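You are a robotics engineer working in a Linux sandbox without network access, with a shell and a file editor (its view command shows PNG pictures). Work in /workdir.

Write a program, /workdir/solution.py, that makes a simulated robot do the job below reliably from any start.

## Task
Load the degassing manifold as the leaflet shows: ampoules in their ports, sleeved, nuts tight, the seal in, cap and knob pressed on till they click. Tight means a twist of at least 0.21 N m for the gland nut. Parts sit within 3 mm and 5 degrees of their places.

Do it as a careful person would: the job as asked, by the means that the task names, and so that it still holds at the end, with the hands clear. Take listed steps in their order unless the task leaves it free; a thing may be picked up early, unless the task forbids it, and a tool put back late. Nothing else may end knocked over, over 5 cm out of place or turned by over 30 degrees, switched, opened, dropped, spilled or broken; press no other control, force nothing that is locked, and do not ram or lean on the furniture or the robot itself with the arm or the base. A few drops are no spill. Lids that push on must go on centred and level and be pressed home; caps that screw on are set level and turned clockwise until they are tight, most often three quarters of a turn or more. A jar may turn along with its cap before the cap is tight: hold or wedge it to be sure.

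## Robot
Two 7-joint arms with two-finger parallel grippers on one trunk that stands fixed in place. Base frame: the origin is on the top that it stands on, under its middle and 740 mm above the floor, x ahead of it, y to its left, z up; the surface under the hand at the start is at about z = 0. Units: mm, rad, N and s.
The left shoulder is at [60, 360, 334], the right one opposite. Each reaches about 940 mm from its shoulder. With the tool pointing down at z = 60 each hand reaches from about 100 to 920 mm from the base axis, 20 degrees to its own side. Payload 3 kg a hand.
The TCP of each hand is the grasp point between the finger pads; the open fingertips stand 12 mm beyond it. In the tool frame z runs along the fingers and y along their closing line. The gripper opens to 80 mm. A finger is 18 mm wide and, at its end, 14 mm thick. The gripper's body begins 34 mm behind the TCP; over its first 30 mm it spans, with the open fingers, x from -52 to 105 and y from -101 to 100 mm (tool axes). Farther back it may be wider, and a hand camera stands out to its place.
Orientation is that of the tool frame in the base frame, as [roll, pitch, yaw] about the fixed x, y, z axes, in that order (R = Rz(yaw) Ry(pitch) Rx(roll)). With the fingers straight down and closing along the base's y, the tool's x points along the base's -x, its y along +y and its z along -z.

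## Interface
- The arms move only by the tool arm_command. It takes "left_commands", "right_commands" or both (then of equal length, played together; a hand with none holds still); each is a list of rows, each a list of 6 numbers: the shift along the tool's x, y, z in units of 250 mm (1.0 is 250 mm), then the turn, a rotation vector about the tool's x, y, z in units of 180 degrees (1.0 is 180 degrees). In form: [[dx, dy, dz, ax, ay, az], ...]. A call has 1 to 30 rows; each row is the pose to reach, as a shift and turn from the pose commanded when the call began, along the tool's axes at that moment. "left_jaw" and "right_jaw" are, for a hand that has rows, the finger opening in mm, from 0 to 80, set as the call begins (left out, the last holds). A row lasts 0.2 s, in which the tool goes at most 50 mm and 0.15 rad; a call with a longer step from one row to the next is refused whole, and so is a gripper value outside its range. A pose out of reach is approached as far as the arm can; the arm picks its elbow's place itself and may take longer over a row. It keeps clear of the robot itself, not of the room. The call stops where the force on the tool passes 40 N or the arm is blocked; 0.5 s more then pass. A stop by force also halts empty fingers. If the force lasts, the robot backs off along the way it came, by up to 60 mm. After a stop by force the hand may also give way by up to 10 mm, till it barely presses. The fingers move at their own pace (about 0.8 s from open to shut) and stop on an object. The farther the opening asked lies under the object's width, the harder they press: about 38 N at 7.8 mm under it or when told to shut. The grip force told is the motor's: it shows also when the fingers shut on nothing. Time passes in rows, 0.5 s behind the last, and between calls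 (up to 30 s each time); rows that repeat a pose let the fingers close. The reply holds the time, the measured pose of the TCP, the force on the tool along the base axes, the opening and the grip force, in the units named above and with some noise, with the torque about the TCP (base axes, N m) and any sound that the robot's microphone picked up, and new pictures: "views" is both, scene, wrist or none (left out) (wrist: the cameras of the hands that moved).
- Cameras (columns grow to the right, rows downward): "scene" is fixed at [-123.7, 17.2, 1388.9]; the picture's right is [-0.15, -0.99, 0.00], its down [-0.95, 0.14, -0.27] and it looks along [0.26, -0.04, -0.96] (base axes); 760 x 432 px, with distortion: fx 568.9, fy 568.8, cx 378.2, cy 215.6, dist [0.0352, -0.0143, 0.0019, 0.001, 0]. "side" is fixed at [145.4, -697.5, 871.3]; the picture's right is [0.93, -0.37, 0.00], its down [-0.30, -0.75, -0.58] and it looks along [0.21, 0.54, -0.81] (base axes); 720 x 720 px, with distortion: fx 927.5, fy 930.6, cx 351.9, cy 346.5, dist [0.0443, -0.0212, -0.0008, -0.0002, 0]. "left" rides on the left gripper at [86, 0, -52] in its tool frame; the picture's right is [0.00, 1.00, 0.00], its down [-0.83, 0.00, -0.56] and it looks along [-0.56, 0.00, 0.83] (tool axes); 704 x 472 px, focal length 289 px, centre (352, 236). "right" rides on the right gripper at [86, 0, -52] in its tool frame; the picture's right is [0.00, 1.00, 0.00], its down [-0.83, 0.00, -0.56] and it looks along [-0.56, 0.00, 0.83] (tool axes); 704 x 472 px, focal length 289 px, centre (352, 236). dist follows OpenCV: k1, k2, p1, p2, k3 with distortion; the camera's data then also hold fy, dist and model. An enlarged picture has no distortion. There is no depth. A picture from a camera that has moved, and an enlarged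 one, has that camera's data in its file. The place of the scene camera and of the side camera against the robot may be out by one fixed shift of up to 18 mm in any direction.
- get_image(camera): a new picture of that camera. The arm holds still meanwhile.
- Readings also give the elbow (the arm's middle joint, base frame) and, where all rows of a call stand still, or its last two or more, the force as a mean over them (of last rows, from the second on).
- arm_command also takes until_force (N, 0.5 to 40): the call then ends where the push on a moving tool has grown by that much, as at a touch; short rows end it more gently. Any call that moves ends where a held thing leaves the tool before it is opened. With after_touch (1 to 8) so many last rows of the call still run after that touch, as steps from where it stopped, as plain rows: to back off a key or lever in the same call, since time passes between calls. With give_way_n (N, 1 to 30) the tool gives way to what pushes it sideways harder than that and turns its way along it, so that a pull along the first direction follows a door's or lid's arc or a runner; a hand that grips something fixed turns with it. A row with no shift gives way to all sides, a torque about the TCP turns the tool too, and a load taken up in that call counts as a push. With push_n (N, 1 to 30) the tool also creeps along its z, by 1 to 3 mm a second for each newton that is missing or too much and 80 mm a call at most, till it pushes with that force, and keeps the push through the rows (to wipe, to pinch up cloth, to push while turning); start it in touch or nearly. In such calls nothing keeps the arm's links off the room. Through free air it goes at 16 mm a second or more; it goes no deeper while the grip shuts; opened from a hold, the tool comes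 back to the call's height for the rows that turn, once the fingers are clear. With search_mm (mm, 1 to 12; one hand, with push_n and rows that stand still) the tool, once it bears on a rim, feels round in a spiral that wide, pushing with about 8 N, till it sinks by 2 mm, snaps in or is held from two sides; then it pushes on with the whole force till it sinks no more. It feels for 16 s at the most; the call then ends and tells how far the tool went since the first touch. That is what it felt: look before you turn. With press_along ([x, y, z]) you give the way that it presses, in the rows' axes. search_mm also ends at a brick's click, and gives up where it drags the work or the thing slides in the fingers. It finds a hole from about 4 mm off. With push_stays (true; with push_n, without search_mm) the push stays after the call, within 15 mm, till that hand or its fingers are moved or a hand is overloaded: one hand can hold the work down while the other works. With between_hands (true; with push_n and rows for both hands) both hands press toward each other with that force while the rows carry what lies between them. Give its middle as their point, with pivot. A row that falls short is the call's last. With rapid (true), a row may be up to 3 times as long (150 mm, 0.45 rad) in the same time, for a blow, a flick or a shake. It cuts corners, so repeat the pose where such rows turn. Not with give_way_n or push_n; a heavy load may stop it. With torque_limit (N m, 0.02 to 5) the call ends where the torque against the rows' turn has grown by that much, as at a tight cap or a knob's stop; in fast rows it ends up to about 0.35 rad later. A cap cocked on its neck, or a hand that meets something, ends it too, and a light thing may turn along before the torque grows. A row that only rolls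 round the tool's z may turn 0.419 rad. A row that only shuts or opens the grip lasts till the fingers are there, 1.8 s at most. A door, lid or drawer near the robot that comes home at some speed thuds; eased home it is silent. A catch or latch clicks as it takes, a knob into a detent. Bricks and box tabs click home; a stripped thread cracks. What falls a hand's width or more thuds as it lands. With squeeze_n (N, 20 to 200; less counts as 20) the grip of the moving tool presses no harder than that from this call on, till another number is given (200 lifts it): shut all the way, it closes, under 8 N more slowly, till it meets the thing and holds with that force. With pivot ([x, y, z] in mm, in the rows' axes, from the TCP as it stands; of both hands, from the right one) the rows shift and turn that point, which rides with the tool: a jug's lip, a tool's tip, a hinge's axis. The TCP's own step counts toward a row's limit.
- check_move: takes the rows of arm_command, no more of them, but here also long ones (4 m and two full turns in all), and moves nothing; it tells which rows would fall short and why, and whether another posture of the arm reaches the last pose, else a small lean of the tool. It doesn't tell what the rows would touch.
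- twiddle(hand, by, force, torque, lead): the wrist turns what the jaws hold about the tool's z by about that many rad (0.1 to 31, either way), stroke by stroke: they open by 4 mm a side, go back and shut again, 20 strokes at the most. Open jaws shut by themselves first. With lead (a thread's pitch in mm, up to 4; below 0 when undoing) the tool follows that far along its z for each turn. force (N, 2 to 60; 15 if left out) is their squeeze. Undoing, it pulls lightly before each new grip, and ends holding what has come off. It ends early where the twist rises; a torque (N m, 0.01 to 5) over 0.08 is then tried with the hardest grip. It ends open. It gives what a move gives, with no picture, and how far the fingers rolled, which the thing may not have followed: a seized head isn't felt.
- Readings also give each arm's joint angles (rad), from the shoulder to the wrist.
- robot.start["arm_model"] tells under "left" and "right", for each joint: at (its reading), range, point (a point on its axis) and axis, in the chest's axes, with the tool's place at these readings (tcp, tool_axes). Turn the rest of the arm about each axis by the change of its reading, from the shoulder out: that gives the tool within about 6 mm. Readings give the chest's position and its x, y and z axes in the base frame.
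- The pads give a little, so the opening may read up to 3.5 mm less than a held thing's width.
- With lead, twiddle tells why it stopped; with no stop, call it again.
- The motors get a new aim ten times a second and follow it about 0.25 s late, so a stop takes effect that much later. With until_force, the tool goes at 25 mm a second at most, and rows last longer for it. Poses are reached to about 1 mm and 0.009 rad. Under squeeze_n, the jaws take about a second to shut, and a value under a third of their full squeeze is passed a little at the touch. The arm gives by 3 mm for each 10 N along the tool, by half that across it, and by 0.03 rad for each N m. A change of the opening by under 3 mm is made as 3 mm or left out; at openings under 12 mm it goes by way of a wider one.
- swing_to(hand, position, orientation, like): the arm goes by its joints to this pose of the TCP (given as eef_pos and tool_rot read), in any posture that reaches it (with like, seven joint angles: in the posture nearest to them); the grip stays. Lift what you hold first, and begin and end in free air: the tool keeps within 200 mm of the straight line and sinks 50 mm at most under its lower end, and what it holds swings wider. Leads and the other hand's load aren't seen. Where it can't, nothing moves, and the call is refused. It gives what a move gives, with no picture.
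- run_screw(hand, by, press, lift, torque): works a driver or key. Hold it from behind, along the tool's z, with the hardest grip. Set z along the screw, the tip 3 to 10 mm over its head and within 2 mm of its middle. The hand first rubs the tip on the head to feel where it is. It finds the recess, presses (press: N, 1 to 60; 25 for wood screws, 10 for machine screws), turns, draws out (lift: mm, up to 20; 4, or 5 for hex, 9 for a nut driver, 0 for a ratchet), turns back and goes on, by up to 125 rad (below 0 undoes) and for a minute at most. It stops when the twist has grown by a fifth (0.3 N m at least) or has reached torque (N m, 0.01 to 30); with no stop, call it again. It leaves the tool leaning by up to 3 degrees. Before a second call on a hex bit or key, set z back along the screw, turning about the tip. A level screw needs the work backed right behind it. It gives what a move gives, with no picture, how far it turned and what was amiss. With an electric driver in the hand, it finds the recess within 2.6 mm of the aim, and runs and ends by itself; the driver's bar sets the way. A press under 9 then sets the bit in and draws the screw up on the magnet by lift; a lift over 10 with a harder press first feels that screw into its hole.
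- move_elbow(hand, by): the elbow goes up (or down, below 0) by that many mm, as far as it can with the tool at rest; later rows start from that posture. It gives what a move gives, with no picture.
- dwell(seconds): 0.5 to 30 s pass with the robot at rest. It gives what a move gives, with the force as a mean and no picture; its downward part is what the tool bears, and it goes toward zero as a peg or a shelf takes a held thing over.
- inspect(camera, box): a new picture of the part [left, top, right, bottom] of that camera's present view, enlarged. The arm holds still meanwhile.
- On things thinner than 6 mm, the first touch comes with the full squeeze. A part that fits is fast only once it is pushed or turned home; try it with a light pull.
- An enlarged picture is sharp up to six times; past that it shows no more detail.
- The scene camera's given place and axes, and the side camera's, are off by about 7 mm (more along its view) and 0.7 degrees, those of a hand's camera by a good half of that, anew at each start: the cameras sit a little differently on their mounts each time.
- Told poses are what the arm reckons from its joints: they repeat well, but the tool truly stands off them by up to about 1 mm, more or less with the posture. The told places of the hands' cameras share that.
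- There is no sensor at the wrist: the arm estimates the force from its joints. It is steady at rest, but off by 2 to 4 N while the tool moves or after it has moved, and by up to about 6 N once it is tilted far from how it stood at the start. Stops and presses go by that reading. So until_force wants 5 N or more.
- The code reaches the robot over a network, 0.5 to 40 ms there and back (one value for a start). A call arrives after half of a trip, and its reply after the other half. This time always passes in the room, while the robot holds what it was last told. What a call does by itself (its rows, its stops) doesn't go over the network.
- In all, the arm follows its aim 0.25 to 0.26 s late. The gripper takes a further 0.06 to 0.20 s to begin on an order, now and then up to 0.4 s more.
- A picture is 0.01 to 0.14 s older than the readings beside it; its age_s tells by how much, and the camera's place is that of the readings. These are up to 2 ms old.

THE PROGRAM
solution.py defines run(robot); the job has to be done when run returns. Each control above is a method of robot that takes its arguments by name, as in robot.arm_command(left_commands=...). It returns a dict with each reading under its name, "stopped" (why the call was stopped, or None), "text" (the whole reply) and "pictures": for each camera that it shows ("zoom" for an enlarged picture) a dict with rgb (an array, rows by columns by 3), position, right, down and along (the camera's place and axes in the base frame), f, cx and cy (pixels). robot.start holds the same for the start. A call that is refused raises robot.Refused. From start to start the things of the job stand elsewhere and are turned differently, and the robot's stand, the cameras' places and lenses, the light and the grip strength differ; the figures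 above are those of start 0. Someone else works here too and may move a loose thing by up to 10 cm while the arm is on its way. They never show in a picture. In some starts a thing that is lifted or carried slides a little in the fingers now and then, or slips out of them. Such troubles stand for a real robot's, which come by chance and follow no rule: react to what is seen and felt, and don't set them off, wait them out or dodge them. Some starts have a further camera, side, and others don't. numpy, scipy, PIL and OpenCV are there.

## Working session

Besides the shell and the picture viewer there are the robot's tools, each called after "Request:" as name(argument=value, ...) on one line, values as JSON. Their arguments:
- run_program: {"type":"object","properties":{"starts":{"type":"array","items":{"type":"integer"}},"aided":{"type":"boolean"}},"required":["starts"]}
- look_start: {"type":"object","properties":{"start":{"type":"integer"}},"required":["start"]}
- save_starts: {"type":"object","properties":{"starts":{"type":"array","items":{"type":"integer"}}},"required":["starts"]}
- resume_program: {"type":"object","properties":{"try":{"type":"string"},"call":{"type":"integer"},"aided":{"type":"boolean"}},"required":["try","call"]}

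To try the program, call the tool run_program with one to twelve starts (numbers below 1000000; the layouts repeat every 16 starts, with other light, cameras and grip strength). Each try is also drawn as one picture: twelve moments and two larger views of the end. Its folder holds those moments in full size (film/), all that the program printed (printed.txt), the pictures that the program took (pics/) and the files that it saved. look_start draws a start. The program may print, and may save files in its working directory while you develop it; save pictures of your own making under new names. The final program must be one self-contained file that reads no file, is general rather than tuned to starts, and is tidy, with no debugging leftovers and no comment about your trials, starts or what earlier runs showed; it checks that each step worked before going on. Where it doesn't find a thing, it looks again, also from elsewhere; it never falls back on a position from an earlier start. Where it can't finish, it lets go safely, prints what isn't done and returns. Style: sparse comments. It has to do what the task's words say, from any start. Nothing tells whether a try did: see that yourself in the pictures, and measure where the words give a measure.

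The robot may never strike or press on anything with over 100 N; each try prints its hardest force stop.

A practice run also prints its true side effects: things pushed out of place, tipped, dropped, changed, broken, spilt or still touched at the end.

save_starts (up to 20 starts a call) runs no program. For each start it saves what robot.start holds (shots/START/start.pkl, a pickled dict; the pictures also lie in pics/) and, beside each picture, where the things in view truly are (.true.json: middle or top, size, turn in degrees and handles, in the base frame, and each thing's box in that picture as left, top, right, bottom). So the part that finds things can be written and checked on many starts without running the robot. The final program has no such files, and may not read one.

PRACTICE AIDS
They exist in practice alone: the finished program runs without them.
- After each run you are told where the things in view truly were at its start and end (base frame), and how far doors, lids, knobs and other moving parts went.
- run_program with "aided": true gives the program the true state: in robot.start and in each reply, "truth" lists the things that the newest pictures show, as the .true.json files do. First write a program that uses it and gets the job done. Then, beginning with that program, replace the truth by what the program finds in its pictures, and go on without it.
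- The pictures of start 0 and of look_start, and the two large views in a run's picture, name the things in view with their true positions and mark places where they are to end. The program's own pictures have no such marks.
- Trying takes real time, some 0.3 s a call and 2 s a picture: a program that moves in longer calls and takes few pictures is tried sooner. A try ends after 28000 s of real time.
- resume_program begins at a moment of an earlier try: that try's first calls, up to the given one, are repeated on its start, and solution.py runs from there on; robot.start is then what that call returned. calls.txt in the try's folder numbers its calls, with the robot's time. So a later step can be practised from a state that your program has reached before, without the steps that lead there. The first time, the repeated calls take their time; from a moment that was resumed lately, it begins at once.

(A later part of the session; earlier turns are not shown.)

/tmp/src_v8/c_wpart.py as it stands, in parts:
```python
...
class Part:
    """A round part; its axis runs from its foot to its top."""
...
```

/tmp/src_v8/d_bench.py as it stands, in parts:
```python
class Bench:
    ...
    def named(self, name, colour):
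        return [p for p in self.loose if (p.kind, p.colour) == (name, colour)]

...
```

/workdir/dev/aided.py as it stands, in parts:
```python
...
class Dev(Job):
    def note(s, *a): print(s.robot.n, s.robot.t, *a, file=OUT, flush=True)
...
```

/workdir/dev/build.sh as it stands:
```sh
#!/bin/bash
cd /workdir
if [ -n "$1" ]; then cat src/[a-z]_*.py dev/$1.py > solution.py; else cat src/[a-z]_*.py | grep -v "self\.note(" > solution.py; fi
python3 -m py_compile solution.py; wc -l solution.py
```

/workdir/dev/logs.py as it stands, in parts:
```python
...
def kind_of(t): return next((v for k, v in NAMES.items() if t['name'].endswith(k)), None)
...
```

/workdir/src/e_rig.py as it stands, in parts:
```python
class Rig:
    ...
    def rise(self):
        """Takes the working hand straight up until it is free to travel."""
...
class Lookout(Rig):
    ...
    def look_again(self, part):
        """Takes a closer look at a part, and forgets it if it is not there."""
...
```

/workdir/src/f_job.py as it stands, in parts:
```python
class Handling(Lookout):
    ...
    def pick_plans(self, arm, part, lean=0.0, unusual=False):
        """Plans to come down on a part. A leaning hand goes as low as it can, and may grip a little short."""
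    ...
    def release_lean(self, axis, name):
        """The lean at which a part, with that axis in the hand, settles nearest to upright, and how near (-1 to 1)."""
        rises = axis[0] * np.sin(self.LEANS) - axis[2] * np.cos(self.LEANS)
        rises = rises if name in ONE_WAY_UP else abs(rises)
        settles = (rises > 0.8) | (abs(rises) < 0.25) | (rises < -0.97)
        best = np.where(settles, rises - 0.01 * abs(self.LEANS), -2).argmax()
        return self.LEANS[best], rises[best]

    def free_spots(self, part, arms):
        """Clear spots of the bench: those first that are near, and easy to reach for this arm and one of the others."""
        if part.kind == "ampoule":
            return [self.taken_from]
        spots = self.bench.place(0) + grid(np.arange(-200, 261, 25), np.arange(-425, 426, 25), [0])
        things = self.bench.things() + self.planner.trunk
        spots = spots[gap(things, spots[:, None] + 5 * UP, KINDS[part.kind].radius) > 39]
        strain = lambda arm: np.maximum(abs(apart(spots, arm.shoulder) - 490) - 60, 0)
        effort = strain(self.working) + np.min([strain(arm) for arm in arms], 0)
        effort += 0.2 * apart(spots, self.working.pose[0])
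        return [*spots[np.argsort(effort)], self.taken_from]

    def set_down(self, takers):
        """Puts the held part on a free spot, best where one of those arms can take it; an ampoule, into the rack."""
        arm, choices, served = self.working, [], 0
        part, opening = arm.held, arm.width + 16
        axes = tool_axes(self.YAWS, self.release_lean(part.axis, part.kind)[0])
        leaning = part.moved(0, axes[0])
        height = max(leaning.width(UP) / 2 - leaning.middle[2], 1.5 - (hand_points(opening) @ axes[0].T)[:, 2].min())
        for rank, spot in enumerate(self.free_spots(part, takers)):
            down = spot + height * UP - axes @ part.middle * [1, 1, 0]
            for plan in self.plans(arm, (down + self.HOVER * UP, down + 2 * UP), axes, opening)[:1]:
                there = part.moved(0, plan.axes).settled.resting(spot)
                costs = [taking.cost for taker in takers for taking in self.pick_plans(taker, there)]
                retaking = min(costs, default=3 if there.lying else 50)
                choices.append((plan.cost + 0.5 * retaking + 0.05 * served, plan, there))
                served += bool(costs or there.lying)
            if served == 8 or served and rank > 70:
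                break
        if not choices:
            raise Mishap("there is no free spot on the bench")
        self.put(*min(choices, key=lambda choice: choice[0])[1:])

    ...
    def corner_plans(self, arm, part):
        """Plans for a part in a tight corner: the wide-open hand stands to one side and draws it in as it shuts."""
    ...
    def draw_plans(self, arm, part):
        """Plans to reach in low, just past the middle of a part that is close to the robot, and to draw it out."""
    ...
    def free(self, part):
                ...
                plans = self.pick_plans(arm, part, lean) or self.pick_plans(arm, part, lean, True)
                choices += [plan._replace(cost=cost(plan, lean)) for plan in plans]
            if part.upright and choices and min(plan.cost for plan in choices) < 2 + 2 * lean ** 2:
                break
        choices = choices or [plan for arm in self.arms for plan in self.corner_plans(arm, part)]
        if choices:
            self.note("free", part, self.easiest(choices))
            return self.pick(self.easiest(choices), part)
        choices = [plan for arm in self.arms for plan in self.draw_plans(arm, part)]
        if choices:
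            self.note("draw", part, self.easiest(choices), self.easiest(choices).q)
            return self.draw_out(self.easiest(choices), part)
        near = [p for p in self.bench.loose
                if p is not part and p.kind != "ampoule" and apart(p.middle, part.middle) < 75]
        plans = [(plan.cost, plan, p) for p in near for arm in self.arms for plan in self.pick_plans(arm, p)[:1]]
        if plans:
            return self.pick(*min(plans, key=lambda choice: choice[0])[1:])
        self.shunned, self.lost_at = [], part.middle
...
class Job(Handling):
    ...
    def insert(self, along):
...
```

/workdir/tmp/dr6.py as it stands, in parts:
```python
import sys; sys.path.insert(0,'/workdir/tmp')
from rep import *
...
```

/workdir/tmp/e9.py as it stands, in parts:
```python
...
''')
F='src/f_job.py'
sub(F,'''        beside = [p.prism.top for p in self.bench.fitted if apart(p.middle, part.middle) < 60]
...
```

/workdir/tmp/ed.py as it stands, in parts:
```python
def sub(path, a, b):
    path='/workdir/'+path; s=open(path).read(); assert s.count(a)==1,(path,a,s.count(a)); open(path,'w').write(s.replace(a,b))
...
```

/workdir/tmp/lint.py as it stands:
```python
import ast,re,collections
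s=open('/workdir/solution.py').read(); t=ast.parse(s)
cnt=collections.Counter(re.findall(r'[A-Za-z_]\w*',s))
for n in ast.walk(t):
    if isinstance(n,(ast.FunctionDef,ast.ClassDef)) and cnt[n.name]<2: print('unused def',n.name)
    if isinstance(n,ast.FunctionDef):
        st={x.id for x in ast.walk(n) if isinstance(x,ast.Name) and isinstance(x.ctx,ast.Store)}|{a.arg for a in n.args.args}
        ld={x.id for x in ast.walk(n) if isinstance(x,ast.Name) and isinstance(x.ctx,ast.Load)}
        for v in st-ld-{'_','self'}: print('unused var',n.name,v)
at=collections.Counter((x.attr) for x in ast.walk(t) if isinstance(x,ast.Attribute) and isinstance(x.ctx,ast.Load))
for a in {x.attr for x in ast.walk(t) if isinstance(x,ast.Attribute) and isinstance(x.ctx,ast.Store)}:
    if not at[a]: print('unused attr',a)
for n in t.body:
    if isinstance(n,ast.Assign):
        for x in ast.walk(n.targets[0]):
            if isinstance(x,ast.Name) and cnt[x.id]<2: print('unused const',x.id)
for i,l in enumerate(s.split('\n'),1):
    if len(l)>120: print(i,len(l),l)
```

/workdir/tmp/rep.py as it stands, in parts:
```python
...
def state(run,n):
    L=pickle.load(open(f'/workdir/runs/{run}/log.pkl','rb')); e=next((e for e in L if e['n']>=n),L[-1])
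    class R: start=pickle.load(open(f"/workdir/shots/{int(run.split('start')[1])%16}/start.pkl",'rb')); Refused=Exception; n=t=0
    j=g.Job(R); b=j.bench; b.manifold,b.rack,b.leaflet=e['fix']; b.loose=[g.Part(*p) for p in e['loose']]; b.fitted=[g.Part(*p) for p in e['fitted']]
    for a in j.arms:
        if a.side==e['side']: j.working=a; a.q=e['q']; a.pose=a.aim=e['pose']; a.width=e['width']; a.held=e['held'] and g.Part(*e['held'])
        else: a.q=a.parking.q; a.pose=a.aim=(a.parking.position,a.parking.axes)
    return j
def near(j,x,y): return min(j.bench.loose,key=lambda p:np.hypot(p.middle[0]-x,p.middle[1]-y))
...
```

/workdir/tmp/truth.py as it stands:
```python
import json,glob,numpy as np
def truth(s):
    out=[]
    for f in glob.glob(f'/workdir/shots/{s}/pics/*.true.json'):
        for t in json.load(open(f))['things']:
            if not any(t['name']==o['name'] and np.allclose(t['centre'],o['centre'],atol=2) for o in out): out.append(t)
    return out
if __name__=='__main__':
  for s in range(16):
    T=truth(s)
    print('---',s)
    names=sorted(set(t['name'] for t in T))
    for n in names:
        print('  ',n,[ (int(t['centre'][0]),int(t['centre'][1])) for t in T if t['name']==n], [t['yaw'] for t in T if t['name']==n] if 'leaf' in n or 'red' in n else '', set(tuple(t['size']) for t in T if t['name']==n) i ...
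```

```bash
cd /workdir && cat > tmp/e1.py <<'E'
from ed import *
sub('src/f_job.py','''    def free_spots(self, part, arms):''','''    def retaking_plans(self, part, takers):
        """Plans for one of those arms to take a part; if it lies, for either arm to take it and stand it up."""
        if not part.lying:
            return [plan for arm in takers for plan in self.pick_plans(arm, part)]
        return [plan for arm in self.arms for lean in (-0.3, 0.6) for plan in self.pick_plans(arm, part, lean)
                if self.release_lean(part.axis @ plan.axes, part.kind)[1] > 0.8]

    def free_spots(self, part, arms):''')
sub('src/f_job.py','''                costs = [taking.cost for taker in takers for taking in self.pick_plans(taker, there)]
                retaking = min(costs, default=3 if there.lying else 50)
                choices.append((plan.cost + 0.5 * retaking + 0.05 * served, plan, there))
                served += bool(costs or there.lying)
''','''                costs = [taking.cost for taking in self.retaking_plans(there, takers)]
                choices.append((plan.cost + 0.5 * min(costs, default=50) + 0.05 * served, plan, there))
                served += bool(costs)
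''')
E
cd tmp && python3 e1.py && cd .. && bash dev/build.sh log && cat > tmp/sd.py <<'E'
import sys; sys.path.insert(0,'/workdir/tmp')
from rep import *
for run,n in (('053_start258',703),('053_start258',719),('053_start258',757)):
    j=state(run,n); print(j.working,j.working.held)
    def put(plan,there):
        print(' put',there,plan); j.bench.loose.append(there); print(' ',sorted(j.retaking_plans(there,j.arms),key=lambda p:p.cost)[:2])
    j.put=put; t=time.time(); j.set_down(j.arms); print(round(time.time()-t,1))
E
python3 tmp/sd.py; for x in "053_start248 58" "053_start258 92" "051_start241 67"; do set -- $x; grep -v "  swing" runs/$1/out.txt | awk -v n=$2 '$1>=n-8 && $1<=n+9' | cut -c1-250; grep -E "^ *$(($2-1))\b|^ *$2\b" runs/$1/calls.txt | cut -c1-300; echo; done
```

```text
1797 solution.py
left <blue cap [-4.5  0.  -1.6] [ 0.53 -0.    0.85]>
 put <blue cap [ 367.5 -106.3   18. ] [-0.71  0.71  0.  ]> <left cost 0.5 at [ 365. -103.   78.] z [-0.55  0.55 -0.62] y [0.71 0.71 0.  ] open 51.0>
  [<right cost 1.5 at [358. -97.  74.] z [ 0.4  -0.4  -0.83] y [-0.71 -0.71  0.  ] open 52.0>, <right cost 1.5 at [358. -97.  74.] z [ 0.4  -0.4  -0.83] y [-0.71 -0.71  0.  ] open 52.0>]
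4.8
left <blue cap [-6.3 -0.  -2.7] [0.83 0.   0.56]>
 put <blue cap [ 360.4 -109.3   18. ] [0. 1. 0.]> <left cost 0.4 at [ 360. -103.   75.] z [ 0.    0.75 -0.66] y [ 1. -0.  0.] open 51.6>
  [<right cost 1.2 at [360. -96.  74.] z [-0.   -0.56 -0.83] y [-1.  0.  0.] open 52.0>, <right cost 1.3 at [360. -96.  74.] z [-0.   -0.56 -0.83] y [-1.  0.  0.] open 52.0>]
4.8
right <blue cap [-4.9 -0.  -1.4] [0.53 0.   0.85]>
 put <blue cap [ 455.5 -190.6   18. ] [ 0.5  -0.87  0.  ]> <right cost 0.8 at [ 458. -194.   78.] z [ 0.39 -0.68 -0.62] y [-0.87 -0.5   0.  ] open 51.0>
  [<left cost 1.9 at [ 461. -201.   74.] z [-0.15  0.26 -0.96] y [-0.87 -0.5   0.  ] open 52.0>, <left cost 1.9 at [ 461. -201.   74.] z [-0.15  0.26 -0.96] y [-0.87 -0.5   0.  ] open 52.0>]
4.6
51 71.2 put <white sleeve [186.4 174.3   0. ] [0. 0. 1.]> <right cost 0.7 at [188. 175.  71.] z [-0.29 -0.08 -0.96] y [ 0.26 -0.97  0.  ] open 36.2>
51 71.2 draw <brown seal [169.3 376.1   0. ] [0. 0. 1.]> <left cost 5.3 at [199. 382.  76.] z [-0.83 -0.16 -0.54] y [-0.2   0.98  0.  ] open 40.0> [-0.21  0.17  0.03  2.84  0.01  1.13  0.01]
56 85.4 approach <brown seal [169.3 376.1   0. ] [0. 0. 1.]> <brown seal [171.4 376.7   0. ] [0. 0. 1.]> <left cost 5.3 at [201. 383.  76.] z [-0.83 -0.16 -0.54] y [-0.2   0.98  0.  ] open 40.0>
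58 89.5 MISHAP clear_corners 0 the hand met something on its way down
59 90.7 free <brown seal [171.4 376.7   0. ] [0. 0. 1.]> <left cost 7.1 at [179. 378.  73.] z [-0.81 -0.11 -0.58] y [-0.13  0.99  0.  ] open 56.0>
62 96.7 approach <brown seal [171.4 376.7   0. ] [0. 0. 1.]> <brown seal [171.4 376.8   0. ] [0. 0. 1.]> <left cost 7.1 at [179. 378.  73.] z [-0.81 -0.11 -0.58] y [-0.13  0.99  0.  ] open 56.0>
67 104.6 picked <brown seal [-10.3   0.   16.6] [ 0.81 -0.01 -0.58]> 26.2
57 87.0 s arm_command
58 89.5 s arm_command

86 130.2 free <white sleeve [133.7 233.3   0. ] [0. 0. 1.]> <right cost 3.1 at [139. 232.  71.] z [-0.55  0.15 -0.83] y [0.26 0.97 0.  ] open 36.0>
90 137.4 approach <white sleeve [133.7 233.3   0. ] [0. 0. 1.]> <white sleeve [135. 233.   0.] [0. 0. 1.]> <right cost 3.1 at [141. 231.  71.] z [-0.55  0.15 -0.83] y [0.26 0.97 0.  ] open 36.0>
92 141.0 MISHAP clear_corners 1 the hand met something on its way down
93 142.1 free <white sleeve [135. 233.   0.] [0. 0. 1.]> <right cost 3.0 at [138. 232.  71.] z [-0.55  0.15 -0.83] y [0.26 0.97 0.  ] open 36.0>
97 147.6 approach <white sleeve [135. 233.   0.] [0. 0. 1.]> <white sleeve [134.7 232.8   0. ] [0. 0. 1.]> <right cost 3.0 at [138. 232.  71.] z [-0.55  0.15 -0.83] y [0.26 0.97 0.  ] open 36.0>
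91 138.4 s arm_command
92 141.0 s arm_command

61 96.4 picked <brass nut [-0.   0.  19.9] [-0. -0. -1.]> 30.6
67 104.1 MISHAP clear_corners 0 the part met something on its way down
75 115.9 put <brass nut [111.3 174.8   0. ] [0. 0. 1.]> <right cost 1.4 at [111. 175.  75.] z [ 0.  0. -1.] y [-0.71 -0.71  0.  ] open 46.6>
75 115.9 free <white sleeve [257.7 407.    0. ] [0. 0. 1.]> <right cost 2.2 at [259. 406.  71.] z [-0.27  0.11 -0.96] y [0.38 0.92 0.  ] open 36.0>
66 102.5 s arm_command
67 104.1 s arm_command
```

```bash
cd /workdir && grep -hE "(free|draw) <brown seal \[1[67].* 37" runs/*/out.txt | cut -c1-200; cat > tmp/mg.py <<'E'
import sys; sys.path.insert(0,'/workdir/tmp'); sys.path.insert(0,'/workdir/dev')
from rep import *
from truth import truth
from logs import kind_of
for s in range(16):
    for t in truth(s):
        if kind_of(t):
            r=min(np.hypot(t['centre'][0]-60,abs(t['centre'][1])-360),np.hypot(*t['centre'][:2])+30)
            if r<140: print(s,t['name'],t['centre'][:2],round(r))
j=state('053_start248',52); p0=near(j,170,377)
for dy in (-2,0,2):
    row=[]
    for x in np.arange(167,173.1,1):
        p=g.Part(p0.kind,p0.colour,np.array([x,377+dy,0]),g.UP); j.bench.loose=[q for q in j.bench.loose if q.kind!='seal']+[p]
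        c='p' if any(j.pick_plans(a,p,l) or j.pick_plans(a,p,l,True) for l in (.85,.9,.95) for a in j.arms) else 'c' if any(j.corner_plans(a,p) for a in j.arms) else 'D' if any(j.draw_plans(a,p) for a in j.arms) else '.'
        row.append(c)
    print(dy,row)
E
python3 tmp/mg.py
```

```text
52 68.8 free <brown seal [171.4 377.8   0. ] [0. 0. 1.]> <left cost 7.2 at [179. 379.  74.] z [-0.81 -0.11 -0.58] y [-0.13  0.99  0.  ] open 56.0>
52 70.4 free <brown seal [171.7 376.9   0. ] [0. 0. 1.]> <left cost 6.8 at [179. 378.  73.] z [-0.81 -0.11 -0.58] y [-0.13  0.99  0.  ] open 56.0>
54 77.7 free <brown seal [171.1 376.4   0. ] [0. 0. 1.]> <left cost 7.0 at [178. 377.  73.] z [-0.81 -0.11 -0.58] y [-0.13  0.99  0.  ] open 56.0>
51 71.0 draw <brown seal [169.  375.6   0. ] [0. 0. 1.]> <left cost 5.4 at [199. 382.  76.] z [-0.83 -0.16 -0.54] y [-0.2   0.98  0.  ] open 40.0> [-0.21  0.17  0.03  2.84  0.01  1.13  0.01]
59 89.4 free <brown seal [171.1 376.4   0. ] [0. 0. 1.]> <left cost 7.1 at [178. 377.  73.] z [-0.81 -0.11 -0.58] y [-0.13  0.99  0.  ] open 56.0>
51 71.2 draw <brown seal [169.3 376.1   0. ] [0. 0. 1.]> <left cost 5.3 at [199. 382.  76.] z [-0.83 -0.16 -0.54] y [-0.2   0.98  0.  ] open 40.0> [-0.21  0.17  0.03  2.84  0.01  1.13  0.01]
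59 90.7 free <brown seal [171.4 376.7   0. ] [0. 0. 1.]> <left cost 7.1 at [179. 378.  73.] z [-0.81 -0.11 -0.58] y [-0.13  0.99  0.  ] open 56.0>
2 seal sleeve [57.0, 231.0] 129
2 port seal [152.0, 437.0] 120
2 gland nut [80.0, 35.0] 117
8 port seal [170.0, 377.0] 111
9 port cap [111.0, 246.0] 125
10 seal sleeve [129.0, 264.0] 118
12 seal sleeve [177.0, 307.0] 128
-2 ['D', 'D', 'D', 'p', 'p', 'p', 'p']
0 ['D', 'D', 'D', 'p', 'p', 'p', 'p']
2 ['D', 'D', 'p', 'p', 'p', 'p', 'p']
```

```bash
cd /workdir && cat > tmp/e1.py <<'E'
from ed import *
sub('src/f_job.py','''        choices = [plan for arm in self.arms for plan in self.draw_plans(arm, part)]
''','''        # The seal's rim is too low to be drawn by.
        choices = [plan for arm in self.arms if part.kind != "seal" for plan in self.draw_plans(arm, part)]
''')
E
cd tmp && python3 e1.py && cd .. && cat > tmp/body.py <<'E'
for k in range(8):
    p=b.named('seal','brown')[0]
    job.rise(); job.look_again(p)
    job.note('seen',job.working,b.named('seal','brown'))
E
python3 dev/resume.py 053_start248 51 tmp/body.py
```

```text
(no output)
```

Request:
resume_program(try="053_start248", call=51)

```text
start 248: the program ran to its end; ended at 90 s after 24 calls; force stops 0; side effects: none; picture: runs/054_start248/film.png
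truly, at the start (base frame, mm): green banded ampoule middle [456.0, -21.0, 32.0], turned -90.0 degrees; seal sleeve middle [421.0, 93.0, 6.0], turned -155.0 degrees; red banded ampoule middle [456.0, 63.0, 32.0], turned -90.0 degrees; seal sleeve middle [154.0, 239.0, 6.0], turned 47.0 degrees; yellow banded ampoule middle [456.0, -63.0, 32.0], turned -90.0 degrees; seal sleeve middle [330.0, 325.0, 6.0], turned 149.0 degrees; blue banded ampoule middle [456.0, 21.0, 32.0], turned -90.0 degrees; seal sleeve middle [286.0, 387.0, 6.0], turned -23.0 degrees; port seal middle [170.0, 377.0, 6.0], turned -176.0 degrees; gland nut middle [492.0, -219.0, 12.0], turned -156.0 degrees; gland nut middle [181.0, -134.0, 12.0], turned -88.0 degrees; gland nut middle [168.0, -38.0, 12.0], turned -65.0 degrees; gland nut middle [307.0, -343.0, 12.0], turned 178.0 degrees; port cap middle [210.0, 93.0, 10.0], turned -147.0 degrees; vent knob middle [459.0, -300.0, 9.0], turned 172.0 degrees; manifold leaflet middle [613.0, 84.0, 133.0], turned -94.0 degrees
truly, at the end (base frame, mm): green banded ampoule middle [456.0, -21.0, 32.0], turned -90.0 degrees; seal sleeve middle [421.0, 93.0, 6.0], turned -155.0 degrees; red banded ampoule middle [456.0, 63.0, 32.0], turned -90.0 degrees; seal sleeve middle [186.0, 175.0, 6.0], turned 77.0 degrees; yellow banded ampoule middle [456.0, -63.0, 32.0], turned -90.0 degrees; seal sleeve middle [330.0, 325.0, 6.0], turned 149.0 degrees; blue banded ampoule middle [456.0, 21.0, 32.0], turned -90.0 degrees; seal sleeve middle [286.0, 387.0, 6.0], turned -23.0 degrees; port seal middle [170.0, 377.0, 6.0], turned -176.0 degrees; gland nut middle [492.0, -219.0, 12.0], turned -156.0 degrees; gland nut middle [168.0, -38.0, 12.0], turned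 -65.0 degrees; gland nut middle [307.0, -343.0, 12.0], turned 178.0 degrees; vent knob middle [459.0, -300.0, 9.0], turned 172.0 degrees; degassing manifold block middle [336.0, 0.0, 33.0], turned -90.0 degrees; ring binder middle [591.0, 600.0, 159.0], turned -90.0 degrees
```

```bash
cd /workdir && grep -E "seen|MISH" runs/054_start248/out.txt | cut -c1-200; cat runs/054_start248/printed.txt
```

```text
3 77.2 seen right [<brown seal [171.5 376.3   0. ] [0. 0. 1.]>]
6 79.1 seen right [<brown seal [171.2 376.8   0. ] [0. 0. 1.]>]
9 80.8 seen right [<brown seal [171.2 376.7   0. ] [0. 0. 1.]>]
12 82.7 seen right [<brown seal [171.2 375.9   0. ] [0. 0. 1.]>]
15 84.6 seen right [<brown seal [171.4 376.9   0. ] [0. 0. 1.]>]
18 86.5 seen right [<brown seal [170.9 375.6   0. ] [0. 0. 1.]>]
21 88.3 seen right [<brown seal [171.5 376.3   0. ] [0. 0. 1.]>]
24 90.2 seen right [<brown seal [170.8 377.    0. ] [0. 0. 1.]>]
```

```bash
cd /workdir && bash dev/build.sh && python3 tmp/lint.py && bash dev/build.sh log && rm -rf /tmp/src_v9 && cp -r src /tmp/src_v9 && (OMP_NUM_THREADS=1 timeout 400 python3 dev/mock.py n 8 10 12 > /tmp/m1.txt 2>&1 & OMP_NUM_THREADS=1 timeout 400 python3 dev/mock.py t 3 4 5 > /tmp/m2.txt 2>&1; wait); cat /tmp/m1.txt /tmp/m2.txt
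```

```text
1735 solution.py
unused def run
unused var withdraw attempt
1798 solution.py
8 True sim 936 cpu 30 mishaps 0 gazes 0 free 2 sweep 0 events 0
10 True sim 944 cpu 71 mishaps 1 gazes 0 free 9 sweep 0 events 0
12 True sim 689 cpu 46 mishaps 0 gazes 0 free 4 sweep 0 events 0
3 True sim 670 cpu 42 mishaps 4 gazes 3 free 4 sweep 0 events 4
4 True sim 771 cpu 33 mishaps 0 gazes 0 free 3 sweep 0 events 0
Not done: white sleeve, brass nut, brass nut, brass nut, brass nut, brown seal, blue cap, orange knob (the part slipped out of the fingers)
5 False sim 1803 cpu 293 mishaps 29 gazes 49 free 22 sweep 0 events 21
```

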